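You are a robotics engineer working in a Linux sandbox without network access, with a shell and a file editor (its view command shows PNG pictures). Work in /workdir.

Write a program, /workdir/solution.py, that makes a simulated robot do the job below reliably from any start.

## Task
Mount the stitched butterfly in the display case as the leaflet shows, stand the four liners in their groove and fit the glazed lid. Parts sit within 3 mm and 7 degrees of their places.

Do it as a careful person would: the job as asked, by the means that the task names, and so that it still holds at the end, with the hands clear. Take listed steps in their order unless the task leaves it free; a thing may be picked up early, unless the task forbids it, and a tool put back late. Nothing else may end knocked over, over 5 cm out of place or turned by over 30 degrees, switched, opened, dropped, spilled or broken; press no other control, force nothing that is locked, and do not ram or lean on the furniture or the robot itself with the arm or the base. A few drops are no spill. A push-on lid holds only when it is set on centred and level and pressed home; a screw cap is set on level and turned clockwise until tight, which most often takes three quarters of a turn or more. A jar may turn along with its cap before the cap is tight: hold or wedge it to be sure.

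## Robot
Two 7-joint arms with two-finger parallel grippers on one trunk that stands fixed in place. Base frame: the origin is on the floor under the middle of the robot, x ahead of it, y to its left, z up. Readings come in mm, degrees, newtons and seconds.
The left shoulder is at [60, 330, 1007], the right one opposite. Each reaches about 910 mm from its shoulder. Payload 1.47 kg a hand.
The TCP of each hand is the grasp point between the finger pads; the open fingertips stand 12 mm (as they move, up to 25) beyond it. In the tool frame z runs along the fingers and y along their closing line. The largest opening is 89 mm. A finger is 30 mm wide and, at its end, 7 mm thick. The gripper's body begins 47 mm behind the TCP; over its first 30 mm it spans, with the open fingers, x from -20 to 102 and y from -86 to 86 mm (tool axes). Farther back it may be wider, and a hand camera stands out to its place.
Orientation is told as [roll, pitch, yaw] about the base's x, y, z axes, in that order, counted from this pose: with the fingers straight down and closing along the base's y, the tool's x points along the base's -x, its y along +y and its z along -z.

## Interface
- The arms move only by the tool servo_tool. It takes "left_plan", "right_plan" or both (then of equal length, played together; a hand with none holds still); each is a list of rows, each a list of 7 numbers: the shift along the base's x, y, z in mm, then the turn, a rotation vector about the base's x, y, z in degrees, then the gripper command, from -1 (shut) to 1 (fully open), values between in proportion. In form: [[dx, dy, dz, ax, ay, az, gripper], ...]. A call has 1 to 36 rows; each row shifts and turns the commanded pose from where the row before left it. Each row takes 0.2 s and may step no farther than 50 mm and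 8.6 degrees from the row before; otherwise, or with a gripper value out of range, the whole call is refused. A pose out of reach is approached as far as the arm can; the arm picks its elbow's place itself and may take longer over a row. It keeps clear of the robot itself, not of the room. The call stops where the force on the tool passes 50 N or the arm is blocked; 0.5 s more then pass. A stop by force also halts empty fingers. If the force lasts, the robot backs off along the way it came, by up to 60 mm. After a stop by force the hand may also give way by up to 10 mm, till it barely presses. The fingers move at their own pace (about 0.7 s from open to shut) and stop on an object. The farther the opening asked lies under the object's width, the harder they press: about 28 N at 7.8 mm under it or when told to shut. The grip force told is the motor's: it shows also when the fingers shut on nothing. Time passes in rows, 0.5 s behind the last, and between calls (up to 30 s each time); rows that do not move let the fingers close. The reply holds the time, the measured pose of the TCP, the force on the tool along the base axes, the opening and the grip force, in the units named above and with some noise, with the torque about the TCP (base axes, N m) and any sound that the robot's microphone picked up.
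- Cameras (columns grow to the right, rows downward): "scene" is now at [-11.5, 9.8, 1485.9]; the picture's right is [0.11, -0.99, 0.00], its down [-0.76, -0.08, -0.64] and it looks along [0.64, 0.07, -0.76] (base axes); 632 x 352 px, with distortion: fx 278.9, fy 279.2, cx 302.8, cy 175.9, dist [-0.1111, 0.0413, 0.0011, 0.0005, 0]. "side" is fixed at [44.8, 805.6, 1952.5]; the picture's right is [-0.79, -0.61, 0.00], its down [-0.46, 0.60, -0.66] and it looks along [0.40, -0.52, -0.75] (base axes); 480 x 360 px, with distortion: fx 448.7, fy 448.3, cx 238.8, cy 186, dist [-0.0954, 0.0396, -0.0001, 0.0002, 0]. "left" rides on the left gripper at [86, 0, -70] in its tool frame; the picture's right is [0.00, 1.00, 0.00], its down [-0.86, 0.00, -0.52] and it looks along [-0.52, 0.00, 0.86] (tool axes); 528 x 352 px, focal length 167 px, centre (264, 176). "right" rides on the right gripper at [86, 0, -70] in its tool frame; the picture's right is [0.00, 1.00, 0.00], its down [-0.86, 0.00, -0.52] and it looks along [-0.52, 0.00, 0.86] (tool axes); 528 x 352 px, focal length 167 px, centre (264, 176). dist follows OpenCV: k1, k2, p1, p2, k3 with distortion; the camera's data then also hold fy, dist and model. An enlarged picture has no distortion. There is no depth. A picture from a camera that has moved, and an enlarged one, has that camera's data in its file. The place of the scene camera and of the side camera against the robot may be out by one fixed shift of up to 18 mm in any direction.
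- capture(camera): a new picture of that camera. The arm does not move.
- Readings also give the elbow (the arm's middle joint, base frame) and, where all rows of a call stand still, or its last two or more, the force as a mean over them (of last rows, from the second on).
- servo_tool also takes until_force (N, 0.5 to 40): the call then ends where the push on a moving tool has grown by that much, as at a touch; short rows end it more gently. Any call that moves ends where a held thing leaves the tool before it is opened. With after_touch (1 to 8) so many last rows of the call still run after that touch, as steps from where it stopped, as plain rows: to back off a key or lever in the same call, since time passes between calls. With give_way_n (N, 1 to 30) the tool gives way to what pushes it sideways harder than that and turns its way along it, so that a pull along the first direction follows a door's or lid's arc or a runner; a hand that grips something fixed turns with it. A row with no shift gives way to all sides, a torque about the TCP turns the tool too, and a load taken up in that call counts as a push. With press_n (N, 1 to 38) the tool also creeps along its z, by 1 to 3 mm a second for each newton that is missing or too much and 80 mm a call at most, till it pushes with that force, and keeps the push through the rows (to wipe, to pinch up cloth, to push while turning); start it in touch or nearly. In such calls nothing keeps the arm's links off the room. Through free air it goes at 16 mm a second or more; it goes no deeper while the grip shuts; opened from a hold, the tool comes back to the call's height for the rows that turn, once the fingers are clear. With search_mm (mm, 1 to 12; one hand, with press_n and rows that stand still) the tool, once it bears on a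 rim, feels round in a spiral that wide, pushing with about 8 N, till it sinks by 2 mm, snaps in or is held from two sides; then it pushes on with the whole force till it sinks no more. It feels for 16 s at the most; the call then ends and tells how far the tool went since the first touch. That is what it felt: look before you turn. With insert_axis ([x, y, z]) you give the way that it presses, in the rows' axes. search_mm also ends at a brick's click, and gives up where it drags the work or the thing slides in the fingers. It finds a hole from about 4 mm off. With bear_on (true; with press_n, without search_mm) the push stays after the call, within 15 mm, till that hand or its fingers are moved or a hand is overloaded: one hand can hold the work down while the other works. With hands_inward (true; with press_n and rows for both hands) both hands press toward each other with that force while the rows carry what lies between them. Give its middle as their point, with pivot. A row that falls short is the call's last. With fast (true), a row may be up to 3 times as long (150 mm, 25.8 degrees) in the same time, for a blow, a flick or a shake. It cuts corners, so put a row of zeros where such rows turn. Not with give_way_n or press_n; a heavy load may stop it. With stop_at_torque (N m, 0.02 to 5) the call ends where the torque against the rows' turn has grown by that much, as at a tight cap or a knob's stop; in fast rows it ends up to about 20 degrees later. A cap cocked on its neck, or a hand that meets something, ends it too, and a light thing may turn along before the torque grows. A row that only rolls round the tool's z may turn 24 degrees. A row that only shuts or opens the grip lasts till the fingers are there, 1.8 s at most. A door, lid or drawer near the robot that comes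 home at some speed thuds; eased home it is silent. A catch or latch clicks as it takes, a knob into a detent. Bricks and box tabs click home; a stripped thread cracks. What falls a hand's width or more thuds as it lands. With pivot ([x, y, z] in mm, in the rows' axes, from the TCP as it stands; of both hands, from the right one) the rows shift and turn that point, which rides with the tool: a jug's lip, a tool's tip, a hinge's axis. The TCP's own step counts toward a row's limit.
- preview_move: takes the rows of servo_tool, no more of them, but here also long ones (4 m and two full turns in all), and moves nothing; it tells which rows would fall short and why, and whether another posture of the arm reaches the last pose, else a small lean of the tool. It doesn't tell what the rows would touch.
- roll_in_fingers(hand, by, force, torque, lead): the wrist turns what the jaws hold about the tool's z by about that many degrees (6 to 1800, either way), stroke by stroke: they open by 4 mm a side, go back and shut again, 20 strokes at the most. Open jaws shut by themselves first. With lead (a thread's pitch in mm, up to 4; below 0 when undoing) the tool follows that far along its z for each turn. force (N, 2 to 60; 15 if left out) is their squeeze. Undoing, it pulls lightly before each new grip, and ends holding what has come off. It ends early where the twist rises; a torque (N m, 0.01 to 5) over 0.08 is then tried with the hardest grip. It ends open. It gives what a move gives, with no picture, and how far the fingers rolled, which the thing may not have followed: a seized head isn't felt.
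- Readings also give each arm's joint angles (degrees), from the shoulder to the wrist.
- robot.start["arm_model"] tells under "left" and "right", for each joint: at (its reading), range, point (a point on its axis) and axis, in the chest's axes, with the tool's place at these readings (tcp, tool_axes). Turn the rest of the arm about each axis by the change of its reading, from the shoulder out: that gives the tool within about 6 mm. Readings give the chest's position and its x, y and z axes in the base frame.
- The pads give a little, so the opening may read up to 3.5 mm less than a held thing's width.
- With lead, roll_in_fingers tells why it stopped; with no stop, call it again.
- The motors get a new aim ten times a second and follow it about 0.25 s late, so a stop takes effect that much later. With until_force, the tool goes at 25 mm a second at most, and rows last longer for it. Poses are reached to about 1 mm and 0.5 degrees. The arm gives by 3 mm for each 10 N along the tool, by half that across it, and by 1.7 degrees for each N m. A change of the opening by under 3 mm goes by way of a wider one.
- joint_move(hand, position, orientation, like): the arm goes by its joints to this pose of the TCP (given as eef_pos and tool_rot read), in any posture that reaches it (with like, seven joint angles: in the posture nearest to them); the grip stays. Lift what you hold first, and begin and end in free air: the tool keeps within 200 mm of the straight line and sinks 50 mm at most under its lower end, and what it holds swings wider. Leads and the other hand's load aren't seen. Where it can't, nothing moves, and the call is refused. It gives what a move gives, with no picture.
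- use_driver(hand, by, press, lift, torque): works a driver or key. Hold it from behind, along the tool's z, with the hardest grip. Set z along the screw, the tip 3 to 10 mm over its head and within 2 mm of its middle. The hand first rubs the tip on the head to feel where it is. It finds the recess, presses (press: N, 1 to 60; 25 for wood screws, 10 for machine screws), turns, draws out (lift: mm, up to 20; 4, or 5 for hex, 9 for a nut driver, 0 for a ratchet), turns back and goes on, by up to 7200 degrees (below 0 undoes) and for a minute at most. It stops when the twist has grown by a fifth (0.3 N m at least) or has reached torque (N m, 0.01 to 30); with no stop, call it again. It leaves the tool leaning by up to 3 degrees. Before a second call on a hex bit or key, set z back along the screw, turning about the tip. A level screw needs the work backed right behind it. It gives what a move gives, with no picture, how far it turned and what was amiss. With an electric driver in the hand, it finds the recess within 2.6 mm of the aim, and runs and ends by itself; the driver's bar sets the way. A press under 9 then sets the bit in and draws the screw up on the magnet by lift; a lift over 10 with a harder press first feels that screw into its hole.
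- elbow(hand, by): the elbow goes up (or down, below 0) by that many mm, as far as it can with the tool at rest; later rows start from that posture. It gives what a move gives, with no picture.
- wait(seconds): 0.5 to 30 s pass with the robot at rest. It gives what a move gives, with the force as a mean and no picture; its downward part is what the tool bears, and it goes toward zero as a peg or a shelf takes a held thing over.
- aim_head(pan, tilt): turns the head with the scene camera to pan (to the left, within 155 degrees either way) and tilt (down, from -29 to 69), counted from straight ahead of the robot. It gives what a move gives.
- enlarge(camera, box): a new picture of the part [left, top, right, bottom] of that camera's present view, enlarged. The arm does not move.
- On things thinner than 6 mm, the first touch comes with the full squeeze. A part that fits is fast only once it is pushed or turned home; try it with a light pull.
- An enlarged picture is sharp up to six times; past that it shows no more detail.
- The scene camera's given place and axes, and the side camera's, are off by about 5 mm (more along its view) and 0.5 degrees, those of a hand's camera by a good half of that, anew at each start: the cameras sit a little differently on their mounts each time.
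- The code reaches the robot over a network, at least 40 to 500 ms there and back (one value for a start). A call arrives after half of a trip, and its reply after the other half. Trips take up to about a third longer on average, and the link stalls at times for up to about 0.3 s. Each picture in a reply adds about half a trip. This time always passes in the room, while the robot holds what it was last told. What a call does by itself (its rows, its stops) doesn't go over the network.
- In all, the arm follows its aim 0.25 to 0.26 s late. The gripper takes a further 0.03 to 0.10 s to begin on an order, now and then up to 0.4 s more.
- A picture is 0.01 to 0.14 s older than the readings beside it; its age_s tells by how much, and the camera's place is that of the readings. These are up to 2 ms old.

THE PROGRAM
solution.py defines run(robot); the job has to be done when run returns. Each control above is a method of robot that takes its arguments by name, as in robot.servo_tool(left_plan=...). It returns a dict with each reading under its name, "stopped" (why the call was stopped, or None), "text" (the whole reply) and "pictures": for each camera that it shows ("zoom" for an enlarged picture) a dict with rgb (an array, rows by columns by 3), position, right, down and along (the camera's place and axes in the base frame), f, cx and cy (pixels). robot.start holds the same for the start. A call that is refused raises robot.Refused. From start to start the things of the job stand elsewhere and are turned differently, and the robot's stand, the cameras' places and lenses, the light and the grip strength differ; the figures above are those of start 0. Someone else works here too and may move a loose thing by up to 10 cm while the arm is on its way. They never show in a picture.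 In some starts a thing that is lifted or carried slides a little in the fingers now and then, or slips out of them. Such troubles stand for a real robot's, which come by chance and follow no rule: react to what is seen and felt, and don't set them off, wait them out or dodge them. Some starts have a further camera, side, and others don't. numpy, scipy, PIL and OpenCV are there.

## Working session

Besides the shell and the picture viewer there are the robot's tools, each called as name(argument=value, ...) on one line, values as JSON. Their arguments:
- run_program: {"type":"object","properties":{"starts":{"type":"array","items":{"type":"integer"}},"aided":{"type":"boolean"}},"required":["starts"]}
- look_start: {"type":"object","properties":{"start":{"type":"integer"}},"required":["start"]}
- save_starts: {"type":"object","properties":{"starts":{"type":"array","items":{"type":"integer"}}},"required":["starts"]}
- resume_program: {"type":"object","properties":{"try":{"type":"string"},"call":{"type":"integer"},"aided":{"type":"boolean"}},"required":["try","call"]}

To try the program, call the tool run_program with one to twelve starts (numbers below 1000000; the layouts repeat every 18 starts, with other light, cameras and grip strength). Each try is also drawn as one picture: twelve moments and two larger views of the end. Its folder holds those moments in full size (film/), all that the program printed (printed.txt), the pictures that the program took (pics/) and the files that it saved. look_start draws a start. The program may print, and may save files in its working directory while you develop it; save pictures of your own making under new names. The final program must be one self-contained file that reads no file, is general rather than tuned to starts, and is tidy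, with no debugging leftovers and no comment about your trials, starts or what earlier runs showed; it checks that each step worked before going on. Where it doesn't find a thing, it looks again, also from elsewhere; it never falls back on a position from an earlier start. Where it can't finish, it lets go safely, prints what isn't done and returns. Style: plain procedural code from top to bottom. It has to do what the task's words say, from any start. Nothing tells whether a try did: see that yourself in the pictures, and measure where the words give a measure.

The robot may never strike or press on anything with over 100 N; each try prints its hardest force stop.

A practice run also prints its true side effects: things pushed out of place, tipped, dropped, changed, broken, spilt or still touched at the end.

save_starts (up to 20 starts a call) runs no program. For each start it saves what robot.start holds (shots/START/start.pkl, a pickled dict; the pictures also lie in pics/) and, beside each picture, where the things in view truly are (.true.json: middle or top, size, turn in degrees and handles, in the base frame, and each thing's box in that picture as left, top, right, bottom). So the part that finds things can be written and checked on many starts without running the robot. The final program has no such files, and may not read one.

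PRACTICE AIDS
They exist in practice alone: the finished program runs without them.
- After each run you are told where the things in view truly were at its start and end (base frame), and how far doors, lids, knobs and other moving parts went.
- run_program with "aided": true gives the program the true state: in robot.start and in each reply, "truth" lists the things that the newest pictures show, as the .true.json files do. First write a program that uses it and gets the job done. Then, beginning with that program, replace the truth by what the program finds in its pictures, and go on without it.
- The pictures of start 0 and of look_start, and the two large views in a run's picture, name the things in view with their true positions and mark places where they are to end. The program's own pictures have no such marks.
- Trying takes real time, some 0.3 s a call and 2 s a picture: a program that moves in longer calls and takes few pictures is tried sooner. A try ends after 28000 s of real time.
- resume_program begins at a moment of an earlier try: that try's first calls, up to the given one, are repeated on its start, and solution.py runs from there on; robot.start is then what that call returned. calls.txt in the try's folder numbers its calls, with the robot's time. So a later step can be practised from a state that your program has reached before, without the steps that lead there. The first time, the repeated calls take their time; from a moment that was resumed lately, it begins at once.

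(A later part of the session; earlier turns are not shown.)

```bash
cd /workdir/src; cat 4_robot.py 5_find.py
```

```text
# ---------------------------------------------------------------- moving and looking

SIDE = {"left": 1, "right": -1}
OTHER = {"left": "right", "right": "left"}


class Unfinished(Exception):
    """The job can't be taken further."""


def order(control, **arguments):
    reply = getattr(STATE["robot"], control)(**arguments)
    STATE["read"].update(reply)
    return reply


def hand_pose(hand):
    pose = shift(*STATE["read"][hand + "_eef_pos"])
    pose[:3, :3] = Rotation.from_euler("xyz", STATE["read"][hand + "_tool_rot"], degrees=True).as_matrix()
    return pose @ turn(z=90)


def opening(hand):
    return STATE["read"][hand + "_width"]


def twist(hand, pose):
    """How far the wrist is turned from where its camera stands ahead of it."""
    return wrapped(heading(pose) + 90 + 35 * SIDE[hand]) - 35 * SIDE[hand]


def shoulder(hand):
    return np.array([60, 330 * SIDE[hand], 1007])


def spare_reach(hand, pose):
    flange = carry(pose, [0, 0, 247]) - shoulder(hand)
    along = flange @ pose[:3, 2]
    return 649 - np.hypot(norm(flange - along * pose[:3, 2]) - 76, along)


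def strain(hand, pose):
    """A measure of how awkward a pose is for the arm."""
    turned, spare = abs(twist(hand, pose) + 35 * SIDE[hand]), spare_reach(hand, pose)
    return max(0, 25 - spare) + 10 * max(0, -spare) + max(0, turned - 135) + 0.02 * turned


def rows_between(hand, start, goal, step):
    first, last = [np.r_[pose[:3, 3], rotvec(turn(z=-heading(pose)) @ pose), twist(hand, pose) - 90] for pose in (start, goal)]
    if abs(last[6] - first[6]) > 345:
        last[6] = first[6] + wrapped(last[6] - first[6])
    change = last - first
    count = int(np.ceil(max(norm(change[:3]) / step, (norm(change[3:6]) + abs(change[6])) / min(8, step / 2.5), 1)))
    way = [turn(z=between[6]) @ turn(*between[3:6]) for between in np.linspace(first, last, count + 1)]
    return [[*change[:3] / count, *rotvec(after @ inv(before))] for before, after in zip(way, way[1:])]


def move(hand, goals, width=None, step=45, rest=1, **options):
    """Leads the hand through these poses, with its fingers told to this width. Tells whether nothing stopped it."""
    if width is not None:
        STATE["width"][hand] = width
    way = [hand_pose(hand), *goals]
    rows = [row for start, goal in zip(way, goals) for row in rows_between(hand, start, goal, step)] + [[0] * 6] * rest
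    rows = [[*map(float, row), float(np.clip(STATE["width"][hand] / 44.5 - 1, -1, 1))] for row in rows]
    return not any(order("servo_tool", **{hand + "_plan": rows[first:first + 36]}, **options)["stopped"]
                   for first in range(0, len(rows), 36))


def set_fingers(hand, width):
    move(hand, [], width, rest=3)


def rise(hand, by, step=15, **options):
    return move(hand, [shift(z=by) @ hand_pose(hand)], step=step, rest=0, **options)


def travel(hand, goal, width=None, clear=100, step=45):
    """Goes up, across and down, with the TCP at least so high over the table on the way across."""
    start, low = hand_pose(hand), STATE["table"] + clear
    way = [shift(z=low - pose[2, 3]) @ pose for pose in (start, goal) if pose[2, 3] < low - 2]
    move(hand, way * int(norm(goal[:2, 3] - start[:2, 3]) > 8 or norm(offset(start, goal)[3:]) > 8) + [goal], width, step)
    joints = STATE["read"][hand + "_joint angles"]
    if abs(joints[2]) > 30 and joints[1] > 20 and lean(goal) < 30:
        order("elbow", hand=hand, by=150)
    return norm(offset(hand_pose(hand), goal)) < 8


def settle(hand, goal, points, within):
    """Corrects the hand's pose until these points, given in its frame, are over their places."""
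    for _ in range(6):
        error = carry(goal, points) - carry(hand_pose(hand), points)
        if norm(error * [1, 1, 0.4], axis=1).max() < within:
            break
        move(hand, [goal], step=8, rest=2)


def contorted(hand):
    joints = STATE["read"][hand + "_joint angles"]
    return abs(joints[2]) > 90 or abs(joints[4]) > 90 or joints[5] < -5


def park(hand):
    """Takes the arm to its side, in its natural posture."""
    place = shift(360, 440 * SIDE[hand], STATE["table"] + 280) @ turn(z=-90)
    if hand_pose(hand)[2, 3] < STATE["table"] + 140:
        rise(hand, STATE["table"] + 170 - hand_pose(hand)[2, 3], 30)
    for _ in range(2):
        if norm(offset(hand_pose(hand), place)) > 10 or contorted(hand):
            try:
                order("joint_move", hand=hand, position=place[:3, 3].tolist(), orientation=[0, 0, 180], like=[0, -10, 0, 120, 0, 50, 0])
            except STATE["robot"].Refused:
                travel(hand, place)


def make_ready(hand):
    park(OTHER[hand])
    if contorted(hand):
        park(hand)


def arm(hand):
    """Solids around the hand's body and the forearm."""
    pose, ball = hand_pose(hand), np.vstack([ring(60, 8), ring(60, 8)[:, [2, 0, 1]], ring(60, 8)[:, [1, 2, 0]]])
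    wrist = carry(pose, [0, 0, 247])
    return housing(pose) + [np.vstack([wrist + 1.5 * ball, STATE["read"][hand + "_elbow"] + 1.5 * ball])]


def look(camera, points):
    """An enlarged picture of these points."""
    whole = STATE["whole"][camera]
    given = hand_pose(camera) @ STATE["wrist"][camera] if camera in SIDE else whole["given"]
    size = np.array(whole["gray"].shape[::-1])
    pixels = np.clip(project({**whole, "pose": nudged(given, STATE["mount"][camera])}, points), 0, size)
    extent = size * np.clip((np.ptp(pixels, axis=0) / size).max(), 0.17, 0.95)
    corner = np.clip((pixels.min(0) + pixels.max(0) - extent) / 2, 0, size - extent)
    frame = [int(value) for value in (*corner, *(corner + extent))]
    pic = read_picture(order("enlarge", camera=camera, box=frame)["pictures"]["zoom"], camera)
    if camera in SIDE:
        pic["hand"] = pic["given"] @ inv(STATE["wrist"][camera])
        pic["blockers"] = gripper(pic["hand"], opening(camera))
    else:
        pic["blockers"] = [solid for hand in SIDE for solid in gripper(hand_pose(hand), opening(hand)) + arm(hand)]
    return pic


def look_at(camera, name, pose):
    points = corners(name, pose)
    return look(camera, 1.25 * points - 0.25 * points.mean(0))


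def look_down(hand, target, radius, height, ahead=0, tilt=18, swing=0):
    """A picture of a spot from the hand's camera, placed so high over it and so far beyond it."""
    pose = turn(z=swing - 90) @ turn(x=tilt)
    pose[:3, 3] = target + carry(turn(z=swing - 90), [0, ahead, height]) - (pose @ STATE["wrist"][hand])[:3, 3]
    while spare_reach(hand, pose) < 15:
        pose[:2, 3] += 0.01 * (shoulder(hand) - pose[:3, 3])[:2]
    make_ready(hand)
    travel(hand, pose, 89)
    return look(hand, target + ring(radius))


# ---------------------------------------------------------------- finding things

FLAT = [10, 10, 0, 0, 0, 8]
PLUM = [-1, 3, -1]


def stored_liners():
    return [name for name in LINERS if name not in STATE["at"]]


def outlines(name):
    """What shows of a thing as it now is: shapes with their tones and the solids that cover them."""
    shape = THINGS[name]["shape"]
    if name == "case" and "lid" in STATE["mounted"]:
        return [([slab(190, 160, 0, WALL + THINGS["lid"]["top"])], -1, [])]
    if name == "case":
        return [(shape, -1, [solid for part in STATE["mounted"] for solid in solids(part, THINGS[part]["seat"])])]
    if name == "block":
        return [(shape, -1, [carry(THINGS[part]["stand"], slab(THINGS[part]["length"], 12, 0, 38)) for part in stored_liners()])]
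    if name == "body":
        return [(shape[:4], -1, shape[4:]), (shape[4:], 0, shape[:4])]
    return [(shape, 0 if name in LINERS else -1, [])]


def fit_thing(name, pose, pics, spread, reach):
    """Fits a thing's outlines; a large one also from a wall's thickness away, where one edge may pass for the next."""
    best = fit(outlines(name), pose, shaded(pics, PLUM) if name == "body" else pics, spread, reach)
    for aside in ((0, 9), (0, -9), (9, 0), (-9, 0)):
        if name in ("case", "lid", "block") and best[1] < 0.92:
            best = best_fit([best, fit(outlines(name), best[0] @ shift(*aside), pics, spread, 4)])
    return best


def follow(name, pose, pics, spread, reach=4):
    """A thing's exact pose from pictures that show it near this pose, or None."""
    if name in WINGS:
        return follow_wing(name, pose, pics)
    pose, share = fit_thing(name, pose, pics, spread, reach)
    return pose if share > 0.52 else None


def follow_liner(name, pose, pic):
    """The exact pose of a liner that stands level in line with the hand's camera, or None."""
    slides = np.arange(-10, 10, 0.1)
    end = np.sign(carry(inv(pose), pic["pose"][:3, 3])[0]) * THINGS[name]["length"] / 2
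    upper, lower = [project(pic, carry(pose, [[[end + slide, y, z] for y in (-1.5, 0, 1.5)] for slide in slides])) for z in (36, 1)]
    edges = [upper, np.where(lower[..., 1:] < upper[..., 1:], lower, upper)]
    steps = sum(np.sqrt(contrast(pic, pixels, np.array([0, -1.2]), 1).mean(1)) for pixels in edges)
    pose, share = fit([([THINGS[name]["strip"]], 1, [])], pose @ shift(slides[steps.argmax()]), [pic], [0, 1, 0, 0, 0, 0.3], 2.5)
    return pose if share > 0.5 and steps.max() > 5 else None


def survey():
    """A picture of the whole work place, with the arms out of the way."""
    for hand in SIDE:
        park(hand)
    STATE["survey"] = look("scene", box((380, 850), (-600, 600), [STATE["table"]]))


def rough_places(name, expected):
    """Where a large thing may be: where it was last seen, else what looks like it in a survey."""
    if name in STATE["at"]:
        yield STATE["at"][name]
    for attempt in range(2):
        if attempt or name in STATE["at"]:
            survey()
        found = sightings(name, STATE["survey"], (620, 0), 620)
        yield from sorted(found[:3], key=lambda pose: norm(pose[:2, 3] - expected[:2]))


def is_other(name, pose):
    """Tells whether a pose is just where another thing of the same colour is known to be."""
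    return any(norm(middle(other, STATE["at"][other]) - middle(name, pose)) < 15 for other in STATE["at"]
               if other != name and THINGS[other].get("pattern", "-")[0] == THINGS[name]["pattern"][0])


def find_large(name, hand, expected):
    """Finds the case, the lid, the board or the liner block on the table."""
    for guess in rough_places(name, expected):
        pic = look_down(hand, carry(guess, [0, 0, 20]), 170, 250, -20)
        for rough in sightings(name, pic, guess[:3, 3], 130)[:2] + [guess]:
            spread = FLAT if hand in STATE["calibrated"] else [10, 10, 3, 0, 0, 8]
            pose, share = best_fit(fit_thing(name, rough @ turn(z=angle), [pic], spread, 16)
                                   for angle in ((0, 180) if name == "case" and name not in STATE["at"] else (0,)))
            if share > 0.68 and abs(pose[2, 3] - STATE["table"]) < 15 and not is_other(name, pose):
                STATE["at"][name] = pose
                return pose
    raise Unfinished("the " + name + " isn't to be seen")


def sight_in(camera, name, pics, spread):
    """Works out how a camera really sits, from its pictures of one thing. Tells whether they agree."""
    pose, mount = upright(STATE["at"][name], STATE["table"]), STATE["mount"][camera]

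    def placed(change):
        return [{**pic, "pose": nudged(pic["given"], mount + change)} for pic in pics]

    for reach in (10, 6, 4, 2.5, 1.5, 1, 1):
        marks = [edge_marks(*outlines(name)[0], pose, pic, reach) for pic in placed(0)]
        change = solve(lambda change: np.concatenate([edge_misfit(m, nudged(pose, change[6:]), pic) for m, pic
                                                      in zip(marks, placed(change[:6]))]), [5] * 3 + [0.5] * 3 + spread, reach / 5)
        mount, pose = mount + change[:6], nudged(pose, change[6:])
    if min(fit(outlines(name), pose, [pic], [0.01] * 6, 1)[1] for pic in placed(0)) < 0.55:
        return False
    STATE["mount"][camera], STATE["at"][name] = mount, pose
    STATE["calibrated"].append(camera)
    return True


def calibrate(hand, name):
    """Looks at a thing from several sides to learn how the hand's camera sits."""
    for _ in range(3):
        spot = carry(STATE["at"][name], [0, 0, PAD])
        views = ((140, 250, 20, 10, 60), (110, 150, 30, 0, 0), (130, 190, 0, 12, -60), (130, 170, -70, 40, -120))
        pics = [look_down(hand, spot, *view, swing * SIDE[hand]) for *view, swing in views]
        if sight_in(hand, name, pics, [5, 5, 0, 0, 0, 3]):
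            return
        find_large(name, hand, spot)
    raise Unfinished("the " + hand + " camera's pictures don't agree")


def calibrate_head():
    for _ in range(3):
        park("left")
        case = STATE["at"]["case"]
        pic = look("scene", case[:3, 3] + ring(170))
        for rough in sightings("case", pic, case[:3, 3], 50)[:1]:
            STATE["mount"]["scene"] = offset(pic["given"], shift(*case[:2, 3] - rough[:2, 3]) @ pic["pose"])
            if sight_in("scene", "case", [pic], [0] * 6):
                return
        STATE["mount"]["scene"] = np.zeros(6)
        find_large("case", "left", case[:3, 3])
    raise Unfinished("the head camera doesn't show the case")


def two_views(hand, target):
    swing = np.degrees(np.arctan2(*(target - shoulder(hand))[1::-1]))
    return [look_down(hand, target, 52, 160, ahead, tilt, swing) for ahead, tilt in ((-10, 14), (75, 4))]


def identify_wing(names, guess):
    """Takes a close look at what may be one of these wings and learns its stitching. Gives its name and pose, or None."""
    face = guess @ shift(z=THINGS[names[0]]["top"] + 3)
    pics = two_views("left", face[:3, 3])
    face = surface(pics, face, ring(22))
    found = read_wing(pics[0], face, names) if face is not None else None
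    if found:
        learn_wing(*found, pics[0])
    return found


def recognise_wing(name, guess):
    """Looks from all sides at what may be a learnt wing. Gives its name and pose, or None."""
    spot = carry(guess, [0, 0, 22])
    pics = [look_down("left", spot, 50, 140, 110, 0, swing) for swing in (90, 0, -90, -180)]
    for pic in pics:
        pose = match_wing(name, spot, pic)
        pose = pose if pose is None else follow_wing(name, pose, pics)
        if pose is not None:
            return name, pose
    return None


def raised(pose, height, pic):
    """A pose moved along its line of sight to this height over the table."""
    sight = pose[:3, 3] - pic["pose"][:3, 3]
    return shift(*sight * (STATE["table"] + height - pose[2, 3]) / sight[2]) @ pose


def shows_tab(pose, pic):
    """Tells whether the body's light tab is where it would show, if it points up."""
    tab, back = map_coordinates(pic["gray"], project(pic, carry(pose, [[0, 0, 2], [0, -16, 28]])).T[::-1], order=1)
    return lean(pose) < 110 or tab > back + 30


def identify_body(guess, wide):
    """Takes a close look at what may be the body, standing or lying. Gives its name and pose, or None."""
    axis = guess @ shift(z=THINGS["body"]["pattern"][4])
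    pics = shaded(two_views("left", raised(axis, 22, wide)[:3, 3]), PLUM)
    spindle_only = [(THINGS["body"]["shape"][:3], -1, [])]
    pose, _ = best_fit(fit(spindle_only, raised(axis, height, wide) @ turn(z=angle) @ shift(0, 2.5, -28), pics, [5, 5, 5, 8, 0, 8], 10)
                       for angle in (75, 105, -75, -105) for height in (6, 20, 36))
    for turns in ([turn(y=roll) for roll in range(-180, 180, 15)], [turn(z=0), turn(z=180)]):
        results = [fit(outlines("body"), pose @ shift(z=28) @ spin @ shift(z=-28), pics, [2, 2, 2, 3, 8, 3], 2.5) for spin in turns]
        pose, _ = best_fit((pose, share * all(shows_tab(pose, pic) for pic in pics)) for pose, share in results)
    if lean(pose) < 8:
        pose, _ = fit(outlines("body"), upright(pose @ shift(z=28)) @ shift(z=-28), pics, [5, 5, 6, 0, 0, 10], 2.5)
    share = np.mean([fit(outlines("body"), pose, [pic], [1, 1, 1, 0, 0, 0], 1.5)[1] for pic in pics])
    return ("body", pose) if share > 0.68 else None


def search_places(name):
    """Where to look for a part: where it was last, on its way from where it came, and around the case."""
    case, places = STATE["at"]["case"], []
    if name in STATE["at"]:
        last, first = STATE["at"][name][:3, 3], STATE["home"][name][:3, 3]
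        places = [last + (first - last) * min(1, back / (norm(first - last) + 1)) for back in (50, 170)]
    places += [carry(case, [x, y, 0]) for x, y in ((-250, 0), (-130, -50), (-250, 120), (0, 0), (-380, -40), (150, 0))]
    return [np.r_[place[:2], STATE["table"] + 20] for place in places]


def find_part(names):
    """Looks from several places for one of these parts of the butterfly, and notes its pose."""
    refused = []
    for place, (least, *view) in product(search_places(names[0]), ((0.2, 300, 0), (0.1, 220, 170, -5, 20), (0.1, 220, 170, -5, -70))):
        pic = look_down("left", place, 190, *view)
        for guess in sorted(sightings(names[0], pic, place, 200, least)[:3], key=lambda pose: norm(pose[:3, 3] - place)):
            if is_other(names[0], guess) or sum(norm(guess[:3, 3] - spot) < 15 for spot in refused) > 1:
                continue
            found = (identify_body(guess, pic) if names == ["body"] else recognise_wing(names[0], guess)
                     if names[0] in STATE["stitches"] else identify_wing(names, guess))
            if found:
                STATE["at"][found[0]] = found[1]
                STATE["home"].setdefault(*found)
                return
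            refused.append(guess[:3, 3])
    raise Unfinished("the " + names[0] + " isn't to be seen")


def known_liners(but):
    """The solids of the liners that stand in the block or in the case."""
    poses = {name: STATE["at"]["block"] @ THINGS[name]["stand"] for name in stored_liners()}
    poses.update({name: STATE["at"]["case"] @ THINGS[name]["seat"] for name in LINERS if name in STATE["mounted"]})
    return [corners(name, pose) for name, pose in poses.items() if name != but]


def three_views(place, radius):
    hand = "left" if place[1] > 60 else "right"
    return [look_down(hand, place, radius, 220, *view) for view in ((-30, 20, 0), (70, 4, 0), (70, 4, -70 * SIDE[hand]))]


def find_loose_liner(name):
    length, others = THINGS[name]["length"], known_liners(name)
    for place in search_places(name):
        pics, results, tried = three_views(place, 145), [], []
        for pose, score in liner_guesses(name, pics):
            centre = middle(name, pose)
            if len(tried) > 4 or score < 0.7:
                break
            if all(norm(centre - spot) > 6 for spot in tried) and all(gap(centre[None], other) > 4 for other in others):
                tried.append(centre)
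                pose = pose @ shift(z=37) @ turn(x=180) if pose[2, 2] < 0 else pose
                upper = box((-length / 2, length / 2), [3 * np.sign(pose[2, 1])], (1, 36)) if lean(pose) > 50 else THINGS[name]["strip"]
                pose, share = fit([([slab(length, 6, 0.3, 36.7)], 0, []), ([upper], 0, [])], pose,
                                  shaded(pics, [-0.7, 0, 1.7]), [5] * 6, 2.5)
                results.append((pose, (share + score) / 2))
        if results and best_fit(results)[1] > 0.74:
            return best_fit(results)[0]
    raise Unfinished("the " + name + " isn't to be seen")


def find_loose_lid():
    case = solids("case", STATE["at"]["case"])[:4]
    for place in search_places("lid"):
        pics, results = three_views(place, 180), []
        bare = {**pics[0], "rgb": pics[0]["rgb"].copy()}
        for wall in case:
            cv2.fillConvexPoly(bare["rgb"], np.int32(hull(bare, wall)[1]), (255, 255, 255))
        guesses = [shift(z=up) @ guess for up in (10, 30, 50)
                   for guess in sightings("lid", {**bare, "pose": shift(z=-up) @ bare["pose"]}, place, 150, 0.1)[:2]]
        for pose in guesses + [STATE["at"]["case"] @ shift(z=WALL + 4)]:
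            for _ in range(2):
                pose, _ = fit(outlines("lid"), pose, pics, [10, 10, 10, 6, 6, 8], 16)
            results.append((pose, fit(outlines("lid"), pose, without(pics, case), [0.01] * 6, 1)[1]))
        if best_fit(results)[1] > 0.63:
            return best_fit(results)[0]
    raise Unfinished("the lid isn't to be seen")


def find(name):
    """Notes where a part is now."""
    at = STATE["at"]
    if name in stored_liners():
        at[name] = STATE["home"][name] = find_large("block", "right", at["block"][:3, 3]) @ THINGS[name]["stand"]
    elif name in LINERS:
        at[name] = find_loose_liner(name)
    elif name == "lid" and name not in STATE["home"]:
        STATE["home"][name] = find_large("lid", "right", at["lid"][:3, 3])
    elif name == "lid":
        at[name] = find_loose_lid()
    else:
        find_part([name])
```

```bash
cd /workdir/src; cat 6_hold.py
```

```text
# ---------------------------------------------------------------- taking hold; a grip is a hand's pose in a thing's frame and a width

def holding(tips, width):
    """The hand's pose whose fingertips lie at this pose when they hold something so wide."""
    return tips @ shift(z=finger_length(width))


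def both_ways(tips, width):
    return [(holding(tips, width) @ turn(z=angle), width) for angle in (0, 180)]


def easiest(hands, grips, poses):
    """Of these hands and grips, the pair that suits all of a thing's poses best."""
    return min(product(hands, grips), key=lambda pair: sum(strain(pair[0], pose @ pair[1][0]) for pose in poses))


def close_on(hand, goal, width):
    """Leads the open fingers straight in to a pose and shuts them. Tells whether they hold something so wide."""
    if move(hand, [goal], step=4, until_force=5) and norm(offset(hand_pose(hand), goal)[:3]) > 1.3:
        move(hand, [goal], step=2, until_force=4)
    if norm(offset(hand_pose(hand), goal)[:3]) < 3.5:
        set_fingers(hand, width - 9)
        if -3.5 < opening(hand) - width < 7.8:
            return True
        set_fingers(hand, width + 10)
    move(hand, [hand_pose(hand) @ shift(z=30)], step=10, rest=0)
    return False


def held_at(hand, pose, grip):
    """Where a thing from this pose lies in a hand's frame, now that the fingers have centred it."""
    return shift(0, *(inv(hand_pose(hand)) @ pose @ grip)[1:3, 3]) @ inv(grip)


def take_hold(name, hand, grip, width, usual=True):
    """Closes the hand on a thing, after a last look at it if it stands as usual. Tells whether it holds it."""
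    pose = STATE["at"][name]
    make_ready(hand)
    if not travel(hand, pose @ grip @ shift(z=20 if usual else 55), width + (13 if usual else 9)):
        park(hand)
        return False
    if usual:
        pose = follow(name, pose, [look_at(hand, name, pose)], [10, 5, 0, 5, 0, 4] if name in LINERS else FLAT, 6)
        if pose is None:
            return False
        STATE["at"][name] = pose
    settle(hand, pose @ grip @ shift(z=16 if usual else 25), [[0, 0, -25]], 1.2)
    return close_on(hand, pose @ grip, width)


def grasps(hand):
    move(hand, [], rest=1)
    return opening(hand) > max(STATE["width"][hand], 0) + 2.5


def skin(solid):
    """Points along the edges of a convex solid."""
    edges = {tuple(sorted(pair)) for face in ConvexHull(solid).simplices for pair in combinations(face, 2)}
    return np.vstack([np.linspace(solid[one], solid[two], int(norm(solid[one] - solid[two]) / 1.5) + 2) for one, two in edges])


def pinches(name):
    """The places where fingers from above get a hold on a thing as it lies: a cost, the tips' frame and the width."""
    pose, found = STATE["at"][name], []
    points = np.unique(np.vstack([skin(solid) for solid in THINGS[name]["shape"]]).round(1), axis=0)
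    floor = max(carry(pose, points)[:, 2].min(), STATE["table"]) + 1.3
    closings = [turn(y=90)] + [turn(z=angle) for angle in range(0, 180, 15 if name in WINGS else 90)]
    frames = [closing @ turn(x=pitch) for closing in closings for pitch in range(0, 360, 15)]
    frames += [turn(*-rotvec(pose)) @ turn(z=angle) for angle in range(0, 180, 10) if name not in LINERS]
    for frame in [frame for frame in frames if lean(pose @ frame) < 40]:
        x, y, z = carry(inv(frame), points).T
        centre, height = middle(name, inv(frame)), (pose @ frame)[2]
        for across in np.arange(y.min() - 10, y.max() + 10, 8 if name in LINERS else 3):
            between = np.abs(y - across) < 16
            lowest = (box((x[between].min() - 11, x[between].max() + 11), (across - 16, across + 16), [0]) @ height[:3]).min() + height[3]
            for tip in {max(z[between].max() - depth, (floor - lowest) / height[2]) for depth in (4.7, 7, 11, 16, 23, 33)}:
                within = np.minimum(16 - np.abs(y - across), z - tip)
                if within.max() < 2.5:
                    continue
                low, high = x[within > -1.5].min(), x[within > -1.5].max()
                sides = [np.c_[y, z, within][(within > 2.5) & (np.abs(x - end) < 0.7)] for end in (low, high)]
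                if high - low > 70 or min(map(len, sides)) == 0:
                    continue
                skew = norm(sides[0][:, None, :2] - sides[1][:, :2], axis=2).min() / (high - low + 1)
                firm = min(min(side[:, 2].max(), 6) + 0.25 * min(norm(np.ptp(side[:, :2], axis=0)), 12) for side in sides)
                if skew < 0.45:
                    found.append((9 - firm + 12 * skew + abs(across - centre[1]) / 25, frame @ shift((low + high) / 2, across, tip), high - low))
    return found


def surroundings(name):
    """The solids of all that stands around a thing."""
    at = STATE["at"]
    around = [carry(at["case"], slab(190, 160, 0, PAD))] + known_liners(name)
    return around + [solid for other in at if other != name and other not in LINERS for solid in solids(other, at[other])]


def hand_solids(pose, width):
    return gripper(pose, width + 9) + gripper(pose, width)[:2] + housing(pose)


def relays(name, first):
    """The series of grips by which a thing can go from hand to hand, from this grip to its usual one."""
    thing = THINGS[name]
    for between, last in product([[]] + [[grip] for grip in both_ways(*thing["heel"])], both_ways(thing["grip"], thing["width"])):
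        series = [first, *between, last]
        if all(crowding(hand_solids(*one), hand_solids(*two), 2) + crowding(housing(one[0]), housing(two[0]), 25) == 0
               for one, two in zip(series, series[1:])):
            yield series


def meeting(giver, own, other):
    """Where a thing is handed over between these two poses of the hands in its frame: how awkward that is, and its pose."""
    level, options = np.eye(4), []
    level[:3, :3] = Rotation.align_vectors([0, SIDE[giver], 0], own[:3, 2] - other[:3, 2])[0].as_matrix()
    for spin in range(0, 360, 10):
        pose = shift(STATE["edge"] + 115, 0, STATE["table"] + 180) @ turn(y=spin) @ level @ shift(*-carry(other, [0, 0, -25]))
        options.append((sum(2 * abs(hand[0, 2]) + hand[0, 2] + 8 * max(0, -hand[2, 2]) + (1 - hand[0, 1]) ** 2
                            for hand in (pose @ own, pose @ other)), pose))
    return min(options, key=lambda option: option[0])


def plan_pick(name):
    """The hand that picks up a thing which doesn't stand as usual, and the grips that lead to the one for mounting it.
    They end in None where the thing first has to be laid somewhere else. Gives None twice if it can't be picked up."""
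    thing, pose, around = THINGS[name], STATE["at"][name], surroundings(name)
    seat, options, plans = STATE["at"]["case"] @ thing["seat"], [], []
    for cost, tips, width in [(-2, thing["grip"], thing["width"])] + (pinches(name) if "heel" in thing else []):
        for grip in both_ways(tips, width):
            hand = pose @ grip[0]
            spare = np.vstack(hand_solids(hand, width))[:, 2].min() - STATE["table"]
            if spare > 0.5 and lean(hand) < 42:
                again = sum(norm(offset(grip[0], earlier)) < 12 for earlier in STATE["tried"].get(name, []))
                options.append((cost + (lean(hand) / 20) ** 2 + max(0, 2.5 - spare) + 4 * again, tips is thing["grip"], grip))
    for cost, usual, grip in sorted(options, key=lambda option: option[0]):
        if plans and cost + 4 * (not usual) > min(plan[0] for plan in plans):
            continue
        fingers = hand_solids(pose @ grip[0], grip[1])
        if crowding(fingers, around, 0.5):
            continue
        cost += 1.5 * crowding(fingers, around, 2.5)
        reaching = {hand: max(strain(hand, pose @ grip[0] @ shift(z=back)) for back in (0, 55)) for hand in SIDE}
        plans += [(cost + 30 + reaching[hand] / 3, hand, [grip, None]) for hand in SIDE]
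        for series, hand in product([[grip]] if usual else list(relays(name, grip)), SIDE):
            last = hand if len(series) % 2 else OTHER[hand]
            effort = reaching[hand] + strain(last, seat @ series[-1][0]) + 3 * (last != thing["hand"])
            passing = sum(2 + meeting(giver, one[0], two[0])[0] for giver, one, two in zip((hand, OTHER[hand]), series, series[1:]))
            plans.append((cost + passing + effort / 3, hand, series))
    return min(plans + [(80, None, None)], key=lambda plan: plan[0])[1:]


def sweep_clear(name):
    """Pushes a thing that the fingers can't get hold of toward open space."""
    pose, around, options = STATE["at"][name], surroundings(name), []
    points = np.vstack([skin(solid) for solid in solids(name, pose)])
    for angle, aside in product(range(0, 360, 15), (0, -12, 12)):
        frame = shift(*points.mean(0)[:2]) @ turn(z=heading(pose) + angle) @ shift(y=aside)
        x, y, z = carry(inv(frame), points).T
        ahead = [shift(*frame[:3, 0] * far) for far in (20, 40, 60)]
        cost = abs(aside) + sum(100 * crowding(solids(name, step @ pose), around, 0.3) + crowding(solids(name, step @ pose), around, 12)
                                for step in ahead)
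        for tip in np.arange(max(z.min(), STATE["table"]) + 2, z[np.abs(y) < 16].max(initial=0) - 2.5, 2):
            start = holding(frame @ shift(x[(np.abs(y) < 18) & (z > tip - 2)].min() - 16, 0, tip), 0)
            if (carry(ahead[-1], points)[:, 0].min() > STATE["edge"]
                    and not any(crowding(hand_solids(step @ start, 0), around, 1) for step in (np.eye(4), ahead[0], ahead[1]))):
                options += [(cost + strain(hand, start @ turn(z=back)), hand, start @ turn(z=back), shift(*frame[:3, 0] * 70))
                            for hand in SIDE for back in (0, 180)]
                break
    if not options:
        raise Unfinished("the " + name + " lies where the fingers can't get at it")
    _, hand, start, stroke = min(options, key=lambda option: option[0])
    make_ready(hand)
    if travel(hand, shift(z=50) @ start, 0) and move(hand, [start], step=5, until_force=4):
        move(hand, [stroke @ start], step=4, until_force=5)
    rise(hand, 60)


def hand_over(name, giver, own, grip, width):
    """Passes a thing that one hand holds at the pose own to the other hand. Gives its pose in that hand's frame, or None."""
    taker = OTHER[giver]
    pose = meeting(giver, own, grip)[1]
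    if contorted(giver) and lean(hand_pose(giver)) < 45:
        park(giver)
    travel(giver, pose @ own, clear=150, step=25)
    pose = hand_pose(giver) @ inv(own)
    if not grasps(giver) or not travel(taker, pose @ grip @ shift(z=80), width + 9):
        return None
    for _ in range(3):
        move(taker, [pose @ grip @ shift(z=30)], width + 9, step=12)
        pics = [look_at(hand, name, pose) for hand in SIDE]
        seen = follow(name, pose, without(pics, [solid for pic in pics for solid in pic["blockers"]]), [2, 2, 2, 3, 3, 3], 2.5)
        STATE["at"][name] = pose = pose if seen is None else seen
        settle(taker, pose @ grip @ shift(z=24), [[0, 0, -25]], 1)
        if close_on(taker, pose @ grip, width):
            held = held_at(taker, pose, grip)
            set_fingers(giver, opening(giver) + 10)
            move(giver, [hand_pose(giver) @ shift(z=30), hand_pose(giver) @ shift(z=100)], step=15)
            return held
        if not grasps(giver):
            break
    move(taker, [hand_pose(taker) @ shift(z=70)], step=15)
    return None


def pick_up(name):
    """Lifts a part and gets it into its usual grip. Gives the hand and the part's pose in its frame, or None twice."""
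    thing, pose = THINGS[name], STATE["at"][name]
    usual = lean(pose) < 12 and name not in STATE["tried"]
    if usual:
        hand, *series = easiest([thing["hand"]], both_ways(thing["grip"], thing["width"]), [pose, STATE["at"]["case"] @ thing["seat"]])
    else:
        hand, series = plan_pick(name)
    if hand is None:
        sweep_clear(name)
        return None, None
    if not take_hold(name, hand, *series[0], usual):
        STATE["tried"].setdefault(name, []).append(series[0][0])
        if usual and name in LINERS:
            del STATE["at"][name]
        return None, None
    held = held_at(hand, STATE["at"][name], series[0][0])
    rise(hand, 14, 3)
    if not grasps(hand):
        set_down(name, hand, held)
        return None, None
    if not usual:
        rise(hand, 50)
    for grip in series[1:]:
        passed = hand_over(name, hand, inv(held), *grip) if grip and grasps(hand) else None
        if passed is None:
            STATE["tried"].setdefault(name, []).append(series[0][0])
            park(OTHER[hand])
            set_down(name, hand, held)
            return None, None
        hand, held = OTHER[hand], passed
    if len(series) > 1:
        park(OTHER[hand])
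        travel(hand, upright(hand_pose(hand)), step=25)
        make_ready(hand)
    return hand, held


def set_down(name, hand, held):
    """Lays what a hand may still hold back where it came from, and opens the hand."""
    if grasps(hand):
        travel(hand, upright(hand_pose(hand)), step=25)
        home = STATE["home"][name]
        goal = home @ inv(held)
        if lean(goal) > 40 or strain(hand, goal) > 25:
            goal = upright(hand_pose(hand))
            goal = shift(*middle(name, home) - middle(name, goal @ held)) @ goal
        goal = shift(z=STATE["table"] + 50 - corners(name, goal @ held)[:, 2].min()) @ goal
        travel(hand, goal, clear=goal[2, 3] - STATE["table"], step=20)
        rise(hand, -52, 4, until_force=4)
    STATE["at"][name] = hand_pose(hand) @ held
    STATE["tried"].setdefault(name, [])
    set_fingers(hand, opening(hand) + 8)
    move(hand, [hand_pose(hand) @ shift(z=45)], step=8, rest=0)
```

```bash
cd /workdir/src; cat 7_job.py; cd ../dev; cat build.py; cat e8.py; cat dropper.py
```

```text
# ---------------------------------------------------------------- making room

def feel(hand, spot, force, within):
    """Lowers the shut fingers onto a spot, given as a pose. Gives how much higher they met something, or None."""
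    goal = holding(spot, 0)
    travel(hand, shift(z=within + 2) @ goal, 0, clear=goal[2, 3] + within + 2 - STATE["table"])
    if move(hand, [shift(z=-within - force / 2) @ goal], step=2, until_force=force):
        return None
    return hand_pose(hand)[2, 3] + 0.3 - goal[2, 3]


def measure_table():
    """Learns the table's height by touching the lid."""
    for _ in range(3):
        lid = find_large("lid", "right", np.array([STATE["edge"] + 150, -350]))
        spots = [lid @ shift(0, side * 75.5, THINGS["lid"]["top"]) @ turn(z=angle) for side in (-1, 1) for angle in (0, 180)]
        higher = feel("right", min(spots, key=lambda spot: strain("right", spot)), 4, 12)
        rise("right", 40)
        if higher is not None and abs(higher) < 10:
            STATE["table"] = lid[2, 3] + higher
            return
    raise Unfinished("the lid isn't to be felt")


def near(pose, goal, within):
    return norm(pose[:2, 3] - goal[:2, 3]) < within and abs(wrapped(heading(pose) - heading(goal), 180)) < within / 2


def slide(name, hands, grips, way):
    """Drags a thing along the table through these poses, and looks whether it got there."""
    for _ in range(5):
        pose = STATE["at"][name]
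        if near(pose, way[-1], 10):
            return
        goals = [goal @ turn(z=180 * round((heading(pose) - heading(goal)) / 180)) for goal in way]
        hand, (grip, width) = easiest(hands, grips, [pose, goals[-1]])
        if take_hold(name, hand, grip, width):
            pose = STATE["at"][name]
            held = inv(hand_pose(hand)) @ pose
            move(hand, [upright(goal, pose[2, 3]) @ inv(held) for goal in goals], step=5, until_force=15)
            STATE["at"][name] = pose = upright(hand_pose(hand) @ held, pose[2, 3])
            set_fingers(hand, width + 8)
            rise(hand, 45)
            pose = follow(name, pose, [look_at(hand, name, pose)], FLAT, 6)
            if pose is not None:
                STATE["at"][name] = pose
                continue
        find_large(name, hand, STATE["at"][name][:3, 3])
    raise Unfinished("the " + name + " can't be slid")


def wall_grips(height, angles, width=10):
    """Grips on the walls of the case or the lid; the angle 0 stands for the front wall."""
    return [grip for angle in angles for along in (-50, 0, 50) for grip in both_ways(
        turn(z=angle) @ shift(along, width / 2 - (95 if angle % 180 else 80), height) @ turn(z=90), width)]


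def work_place(case, block):
    """A place for the case, nearer to the robot, where the hands reach all of it."""
    place = shift(-45, min(0, block[1, 3] - case[1, 3]) - 8) @ case
    while place[0, 3] > STATE["edge"] + 98 and min(
            spare_reach(thing["hand"], holding(place @ thing["seat"] @ thing["grip"], thing["width"]))
            for thing in THINGS.values() if "seat" in thing) < 40:
        place = shift(-5) @ place
    return place


def fetch_case(hands):
    place = STATE["place"]
    grips = wall_grips(22, [0], 16.5 if "near liner" in STATE["mounted"] else 10)
    slide("case", hands, grips, [shift(STATE["at"]["case"][0, 3] - place[0, 3] - 10) @ place, place])


def make_room():
    """Slides the lid and the liner block to the right and draws the case forward."""
    survey()
    STATE["edge"] = front_edge(STATE["survey"])
    measure_table()
    calibrate("right", "lid")
    case = find_large("case", "right", np.array([STATE["edge"] + 280, 0]))
    block = find_large("block", "right", carry(case, [0, -170, 0]))
    lid = STATE["at"]["lid"]
    STATE["home"], STATE["place"] = {"case": case, "block": block}, work_place(case, block)
    nearer = min(0, corners("case", case)[:, 0].min() - corners("block", block)[:, 0].max() - 14)
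    aside = shift(nearer, corners("case", STATE["place"])[:, 1].min() - corners("block", block)[:, 1].max() - 25) @ block
    room = corners("block", aside)[:, 1].min() - corners("lid", lid)[:, 1].max()
    slide("lid", ["right"], wall_grips(19, (0, 90, 180, 270), 9), [shift(min(0, STATE["edge"] + 125 - lid[0, 3]), min(0, room - 30)) @ lid])
    slide("block", ["right"], both_ways(shift(0, -18, 30) @ turn(z=90), 6), [shift(nearer) @ block, aside])
    fetch_case(["right"])
    calibrate("left", "case")
    calibrate_head()


def find_parts():
    """Finds the board and the parts of the butterfly, and learns the wings' stitching."""
    with suppress(Unfinished):
        find_large("board", "left", carry(STATE["at"]["case"], [-250, 0, 0]))
    for group in (WINGS[:2], WINGS[:2], WINGS[2:], WINGS[2:], ["body"]):
        find_part([name for name in group if name not in STATE["at"]])


# ---------------------------------------------------------------- mounting

def watch(name, hand, pose, spread):
    """Looks at a thing at the case, and at the case, and notes where they are. Tells whether both were seen."""
    case = STATE["at"]["case"]
    head = [look("scene", carry(case, ring(135) + [0, 0, 30]))] if name == "lid" else []
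    if spread == "liner":
        pose = follow_liner(name, pose, look_at(hand, name, pose))
    elif spread:
        pose = follow(name, pose, [look_at(hand, name, pose)] + head, spread, 2.5 if name in LINERS else 10)
    if pose is None:
        return False
    STATE["at"][name] = pose
    case = follow("case", case, without([look_at(hand, "case", case)] + head, solids(name, pose)), FLAT, 6)
    if case is None:
        return False
    STATE["at"]["case"] = case
    return True


def hover(name, hand, held, spot):
    """Brings the held thing over a spot in the case. Gives its pose in the hand's frame, or None if it or the case is lost."""
    for height in (max(8, 40 - spot[2, 3]), 8, 8, 8, 8):
        travel(hand, shift(z=height) @ STATE["at"]["case"] @ spot @ inv(held), clear=50 - held[2, 3], step=20)
        spread = [6] * 6 if THINGS[name]["kind"] in ("wing", "lid") else None
        if not grasps(hand) or not watch(name, hand, hand_pose(hand) @ held, spread):
            return None
        held = inv(hand_pose(hand)) @ STATE["at"][name]
        if np.abs(offset(shift(z=8) @ STATE["at"]["case"] @ spot, STATE["at"][name])).max() < 3.5:
            return held
    return None


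def gauge(name, hand, held, spot):
    """Stands the held thing on a level spot in the case, which shows how it sits in the fingers."""
    held = hover(name, hand, held, spot)
    if held is None:
        return None
    settle(hand, shift(z=8) @ STATE["at"]["case"] @ spot @ inv(held), [held[:3, 3]], 1)
    if rise(hand, -20, 2, until_force=8) or not grasps(hand):
        return None
    pose = upright(hand_pose(hand) @ held, STATE["table"] + spot[2, 3])
    if not watch(name, hand, pose, "liner" if name in LINERS else None):
        return None
    held = inv(hand_pose(hand)) @ STATE["at"][name]
    rise(hand, THINGS[name]["rim"] - spot[2, 3] + 3)
    return held


def insert_liner(name, hand, held, attempt):
    """Dips one end of a liner into the case and up against the wall there, then the other end, and lowers it along its own wall."""
    seat, half, rim = THINGS[name]["seat"], THINGS[name]["length"] / 2, THINGS[name]["rim"]
    slant, outward = np.degrees(3.5 / half), np.sign(np.r_[seat[:2, 3], 0])
    way = [STATE["at"]["case"] @ shift(*out * outward) @ upright(seat, height) @ shift(half + along) @ turn(y=dip) @ shift(-half) @ inv(held)
           for along, out, height, dip in ((-2.5, -1.5, rim + 2, slant), (-2.5, -1.5, rim - 4, slant), (1.6, -1.5, rim - 4, slant),
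                                           (1.6, -1.5, rim - 4, 0), (1.2, -1.5, PAD + 4, 0), (1.2, 0.7, PAD + 3, 0))]
    settle(hand, way[0], carry(held, THINGS[name]["foot"]), 0.9)
    return move(hand, way[1:], step=2, until_force=5 + attempt) and sink(name, hand, held, 0)


def insert_part(name, hand, held, attempt):
    """Lowers a part of the butterfly or the lid straight into its seat, and feels for the seat if it stops short."""
    thing, short = THINGS[name], 3 if name == "body" else 0
    above = STATE["at"]["case"] @ upright(thing["seat"], thing["rim"] + 2) @ inv(held)
    settle(hand, above, carry(held, thing["foot"]), 0.4 if thing["rim"] == PAD else 0.6)
    if not sink(name, hand, held, short):
        move(hand, [], rest=5, press_n=12, search_mm=2 + attempt)
    return over_seat(name, hand, held) < short + 2.5


def over_seat(name, hand, held):
    return hand_pose(hand)[2, 3] - (STATE["at"]["case"] @ THINGS[name]["seat"] @ inv(held))[2, 3]


def sink(name, hand, held, short):
    """Pushes the held thing down until it is so far short of its seat. Tells whether it got there."""
    rise(hand, 1.5 * short - 4 - over_seat(name, hand, held), 1.5, until_force=20)
    return over_seat(name, hand, held) < short + 2.5


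def insert(name, hand, held):
    """Brings the held thing into its seat. Tells whether it went in."""
    seat, rim = THINGS[name]["seat"], THINGS[name]["rim"]
    for attempt in range(4):
        if name in LINERS:
            held = gauge(name, hand, held, shift(*8.25 * np.sign(seat[:2, 3])) @ upright(seat, WALL))
        elif name == "body":
            held = gauge(name, hand, held, shift(0, -13, PAD))
        else:
            held = hover(name, hand, held, upright(seat, rim))
        if held is None:
            return False
        if (insert_liner if name in LINERS else insert_part)(name, hand, held, attempt):
            return True
        rise(hand, rim - seat[2, 3] + 8 - over_seat(name, hand, held))
    return False


def press_home(name, hand):
    """Presses on a thing's top with shut fingers. Tells whether the top is at the right height."""
    thing, heights = THINGS[name], []
    for x, y in ((0, 75.5), (-90.5, 0), (90.5, 0), (0, -75.5)) if name == "lid" else ((0, 0),):
        spot = upright(hand_pose(hand))
        spot[:3, 3] = carry(STATE["at"]["case"] @ thing["seat"], [x, y, thing["top"]])
        heights.append(feel(hand, spot, 15, 9))
    rise(hand, 35)
    return all(higher is not None and abs(higher) < 2 for higher in heights)


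def in_place(name):
    error = offset(STATE["at"]["case"] @ THINGS[name]["seat"], STATE["at"][name])
    return norm(error[:3]) < 2.5 and norm(error[3:]) < 5


def is_seated(name, hand):
    """Looks whether a thing that was let go sits in its place."""
    spread = {"liner": [0, 2, 0, 0, 0, 2], "body": [3, 3, 0, 0, 3, 3], "lid": FLAT}.get(THINGS[name]["kind"], [3] * 6)
    return all(watch(name, hand, STATE["at"]["case"] @ THINGS[name]["seat"], free) for free in (None, spread)) and in_place(name)


def mount(name):
    """Puts a part into its place in the case."""
    thing = THINGS[name]
    for attempt in range(10):
        if attempt or name not in STATE["home"] or name in STATE["tried"]:
            find(name)
        if in_place(name):
            break
        hand, held = pick_up(name)
        if held is None:
            continue
        if insert(name, hand, held):
            STATE["at"][name] = hand_pose(hand) @ held
            STATE["tried"].setdefault(name, [])
            set_fingers(hand, thing["width"] + 5)
            rise(hand, 35, 7)
            if (name in WINGS and is_seated(name, hand)) or (press_home(name, hand) and is_seated(name, hand)):
                break
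        else:
            rise(hand, 20)
            set_down(name, hand, held)
            find_large("case", hand, STATE["place"][:3, 3])
            if not near(STATE["at"]["case"], STATE["place"], 25):
                fetch_case(SIDE)
    else:
        raise Unfinished("the " + name + " doesn't go in")
    STATE["mounted"].append(name)


def look_over():
    """Presses home, or else mounts again, any part of the butterfly that later work has disturbed."""
    for attempt in range(5):
        case = find_large("case", "left", STATE["place"][:3, 3])
        look_down("left", carry(case, [0, 0, WALL]), 100, 170, -10, 14)
        disturbed = [name for name in BUTTERFLY if not is_seated(name, "left")]
        if not disturbed:
            return
        for name in disturbed:
            if attempt == 2:
                STATE["mounted"].remove(name)
                mount(name)
            else:
                press_home(name, "left")
    print("May sit askew:", ", ".join(disturbed))


def push(name, tips, goal):
    """Pushes a thing along the table with two spread fingers, whose tips touch it at this pose in its frame."""
    pose, grip = STATE["at"][name], holding(tips, 70)
    travel("right", pose @ grip @ shift(0, -8, 70), 70)
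    if move("right", [pose @ grip @ shift(0, -8, 0)], step=5, until_force=8):
        move("right", [pose @ grip, upright(goal, pose[2, 3]) @ grip], step=5, until_force=20)
        STATE["at"][name] = upright(hand_pose("right") @ inv(grip), pose[2, 3])
    move("right", [hand_pose("right") @ shift(0, -8, 0), hand_pose("right") @ shift(0, -8, 70)], step=15)


def put_back():
    """Pushes the case and the liner block back to where they stood: first to the left, then away from the robot."""
    for name, depth, height in (("case", 80, 19), ("block", 66, 4)):
        home = STATE["home"][name]
        for _ in range(4):
            pose = find_large(name, "right", STATE["at"][name][:3, 3])
            right, ahead = offset(home, pose)[:2]
            if right > 12:
                push(name, shift(95 + 16, 0, height) @ turn(z=90), home @ shift(y=ahead))
            elif ahead < -12:
                push(name, shift(0, -depth - 16, 5), home @ shift(right))
            else:
                break
    park("right")


def begin(robot):
    STATE.update(robot=robot, read=dict(robot.start), table=740.0, calibrated=[], at={}, mounted=[], stitches={}, tried={},
                 mount={camera: np.zeros(6) for camera in ("left", "right", "scene")}, width={hand: 89 for hand in SIDE})
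    STATE["whole"] = {hand: read_picture(robot.start["pictures"][hand], hand) for hand in SIDE}
    STATE["wrist"] = {hand: inv(hand_pose(hand)) @ STATE["whole"][hand]["given"] for hand in SIDE}
    order("aim_head", pan=0, tilt=50)
    STATE["whole"]["scene"] = read_picture(order("capture", camera="scene")["pictures"]["scene"], "scene")


def let_go():
    """Lowers whatever a hand still holds onto what lies below it, and takes both hands away."""
    for hand in SIDE:
        if grasps(hand):
            rise(hand, STATE["table"] + 25 - hand_pose(hand)[2, 3], 5, until_force=4)
            set_fingers(hand, opening(hand) + 10)
        park(hand)


def run(robot):
    begin(robot)
    try:
        make_room()
        find_parts()
        for group in (BUTTERFLY, LINERS):
            for name in group:
                mount(name)
            look_over()
        mount("lid")
        put_back()
    except (Unfinished, robot.Refused) as reason:
        let_go()
        print("Stopped, because", reason)
        print("Not mounted:", ", ".join(name for name in PARTS if name not in STATE["mounted"]) or "nothing")
import sys, glob, pickle, base64, zlib
src=''.join(open(f).read() for f in sorted(glob.glob('/workdir/src/[0-9]_*.py')))
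if len(sys.argv)>1 and sys.argv[1]=='final':
    open('/workdir/solution.py','w').write(src); sys.exit()
res='';n=0;code=''
if len(sys.argv)>2 and sys.argv[1]=='exp': code=open(sys.argv[2]).read()
elif len(sys.argv)>2:   # build.py run call [code]
    n=int(sys.argv[2]); st=pickle.load(open(glob.glob(f'/workdir/runs/{sys.argv[1]}*/state{n:03d}.pkl')[0],'rb'))
    for w in st['whole'].values(): w['shape']=w['gray'].shape; w.pop('rgb',None); w.pop('gray')
    for s in st['stitches'].values(): s['looks']=s['looks']
    res=base64.b85encode(zlib.compress(pickle.dumps(st))).decode(); code=open(sys.argv[3]).read() if len(sys.argv)>3 else 'job()'
tr=open('/workdir/dev/trace.txt').read().split()
open('/workdir/solution.py','w').write(src+f'\n_RESUME={res!r}\n_RESUME_N={n}\n_RESUME_CODE={code!r}\n_TRACE={tr!r}\n'+open('/workdir/dev/debug.py').read())
STATE.setdefault("tried", {})
DROPS = {}
_hover = hover
def hover(name, hand, held, spot):
    if name not in DROPS: return _hover(name, hand, held, spot)
    frac = DROPS.pop(name)
    a = hand_pose(hand); a[2, 3] = STATE["table"] + 50 - held[2, 3]
    b = STATE["at"]["case"] @ spot @ inv(held); b[2, 3] = a[2, 3]
    move(hand, [a], step=20, rest=0)
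    rows = rows_between(hand, a, b, 20); k = int(frac * len(rows))
    g = lambda w: float(np.clip(w / 44.5 - 1, -1, 1))
    order("servo_tool", **{hand + "_plan": [[*map(float, r), g(THINGS[name]["width"] + (14 if i >= k else -9))] for i, r in enumerate(rows[:k + 5])][:36]})
    set_fingers(hand, STATE["width"][hand])
    LOG("DROP", name, round(frac, 2))
    return None
def lay(name, x, y, rx, ry, yaw, up=10):
    if name not in STATE["home"]: find(name)
    hand, held = pick_up(name)
    if held is None: return
    pose = shift(x, y, 0) @ turn(z=yaw - 90) @ turn(rx, ry)
    pose = shift(z=STATE["table"] + up - min(corners(name, pose)[:, 2].min(), np.vstack(gripper(pose @ inv(held), THINGS[name]["width"] + 25))[:, 2].min())) @ pose
    travel(hand, pose @ inv(held), clear=120, step=30)
    set_fingers(hand, THINGS[name]["width"] + 25)
    move(hand, [hand_pose(hand) @ shift(z=60)], step=20)
    STATE["at"][name] = pose; STATE["tried"][name] = []
    LOG("DROP", name)
    find(name)
_D["cap"] = 2000
try:
    make_room(); find_parts()
    rng = np.random.default_rng(int(abs(STATE["home"]["case"][0, 3] * 71)))
    for n in [rng.choice(WINGS[:2]), rng.choice(WINGS[2:]), "body", rng.choice(LINERS[:2]), rng.choice(LINERS[2:]), "lid"]: DROPS[str(n)] = rng.uniform(0.15, 0.9)
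    job()
except Unfinished as e: LOG("UNFINISHED", e); print("UNFINISHED", e)
STATE.setdefault("tried", {})
DROPS = {}
_hover = hover
def hover(name, hand, held, spot):
    if name not in DROPS: return _hover(name, hand, held, spot)
    frac = DROPS.pop(name)
    a = hand_pose(hand); a[2, 3] = STATE["table"] + 50 - held[2, 3]
    b = STATE["at"]["case"] @ spot @ inv(held); b[2, 3] = a[2, 3]
    move(hand, [a], step=20, rest=0)
    rows = rows_between(hand, a, b, 20); k = int(frac * len(rows))
    g = lambda w: float(np.clip(w / 44.5 - 1, -1, 1))
    order("servo_tool", **{hand + "_plan": [[*map(float, r), g(THINGS[name]["width"] + (14 if i >= k else -9))] for i, r in enumerate(rows[:k + 5])][:36]})
    set_fingers(hand, STATE["width"][hand])
    LOG("DROP", name, round(frac, 2))
    return None
def lay(name, x, y, rx, ry, yaw, up=10):
    if name not in STATE["home"]: find(name)
    hand, held = pick_up(name)
    if held is None: return
    pose = shift(x, y, 0) @ turn(z=yaw - 90) @ turn(rx, ry)
    pose = shift(z=STATE["table"] + up - min(corners(name, pose)[:, 2].min(), np.vstack(gripper(pose @ inv(held), THINGS[name]["width"] + 25))[:, 2].min())) @ pose
    travel(hand, pose @ inv(held), clear=120, step=30)
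    set_fingers(hand, THINGS[name]["width"] + 25)
    move(hand, [hand_pose(hand) @ shift(z=60)], step=20)
    STATE["at"][name] = pose; STATE["tried"][name] = []
    LOG("DROP", name)
    find(name)
```

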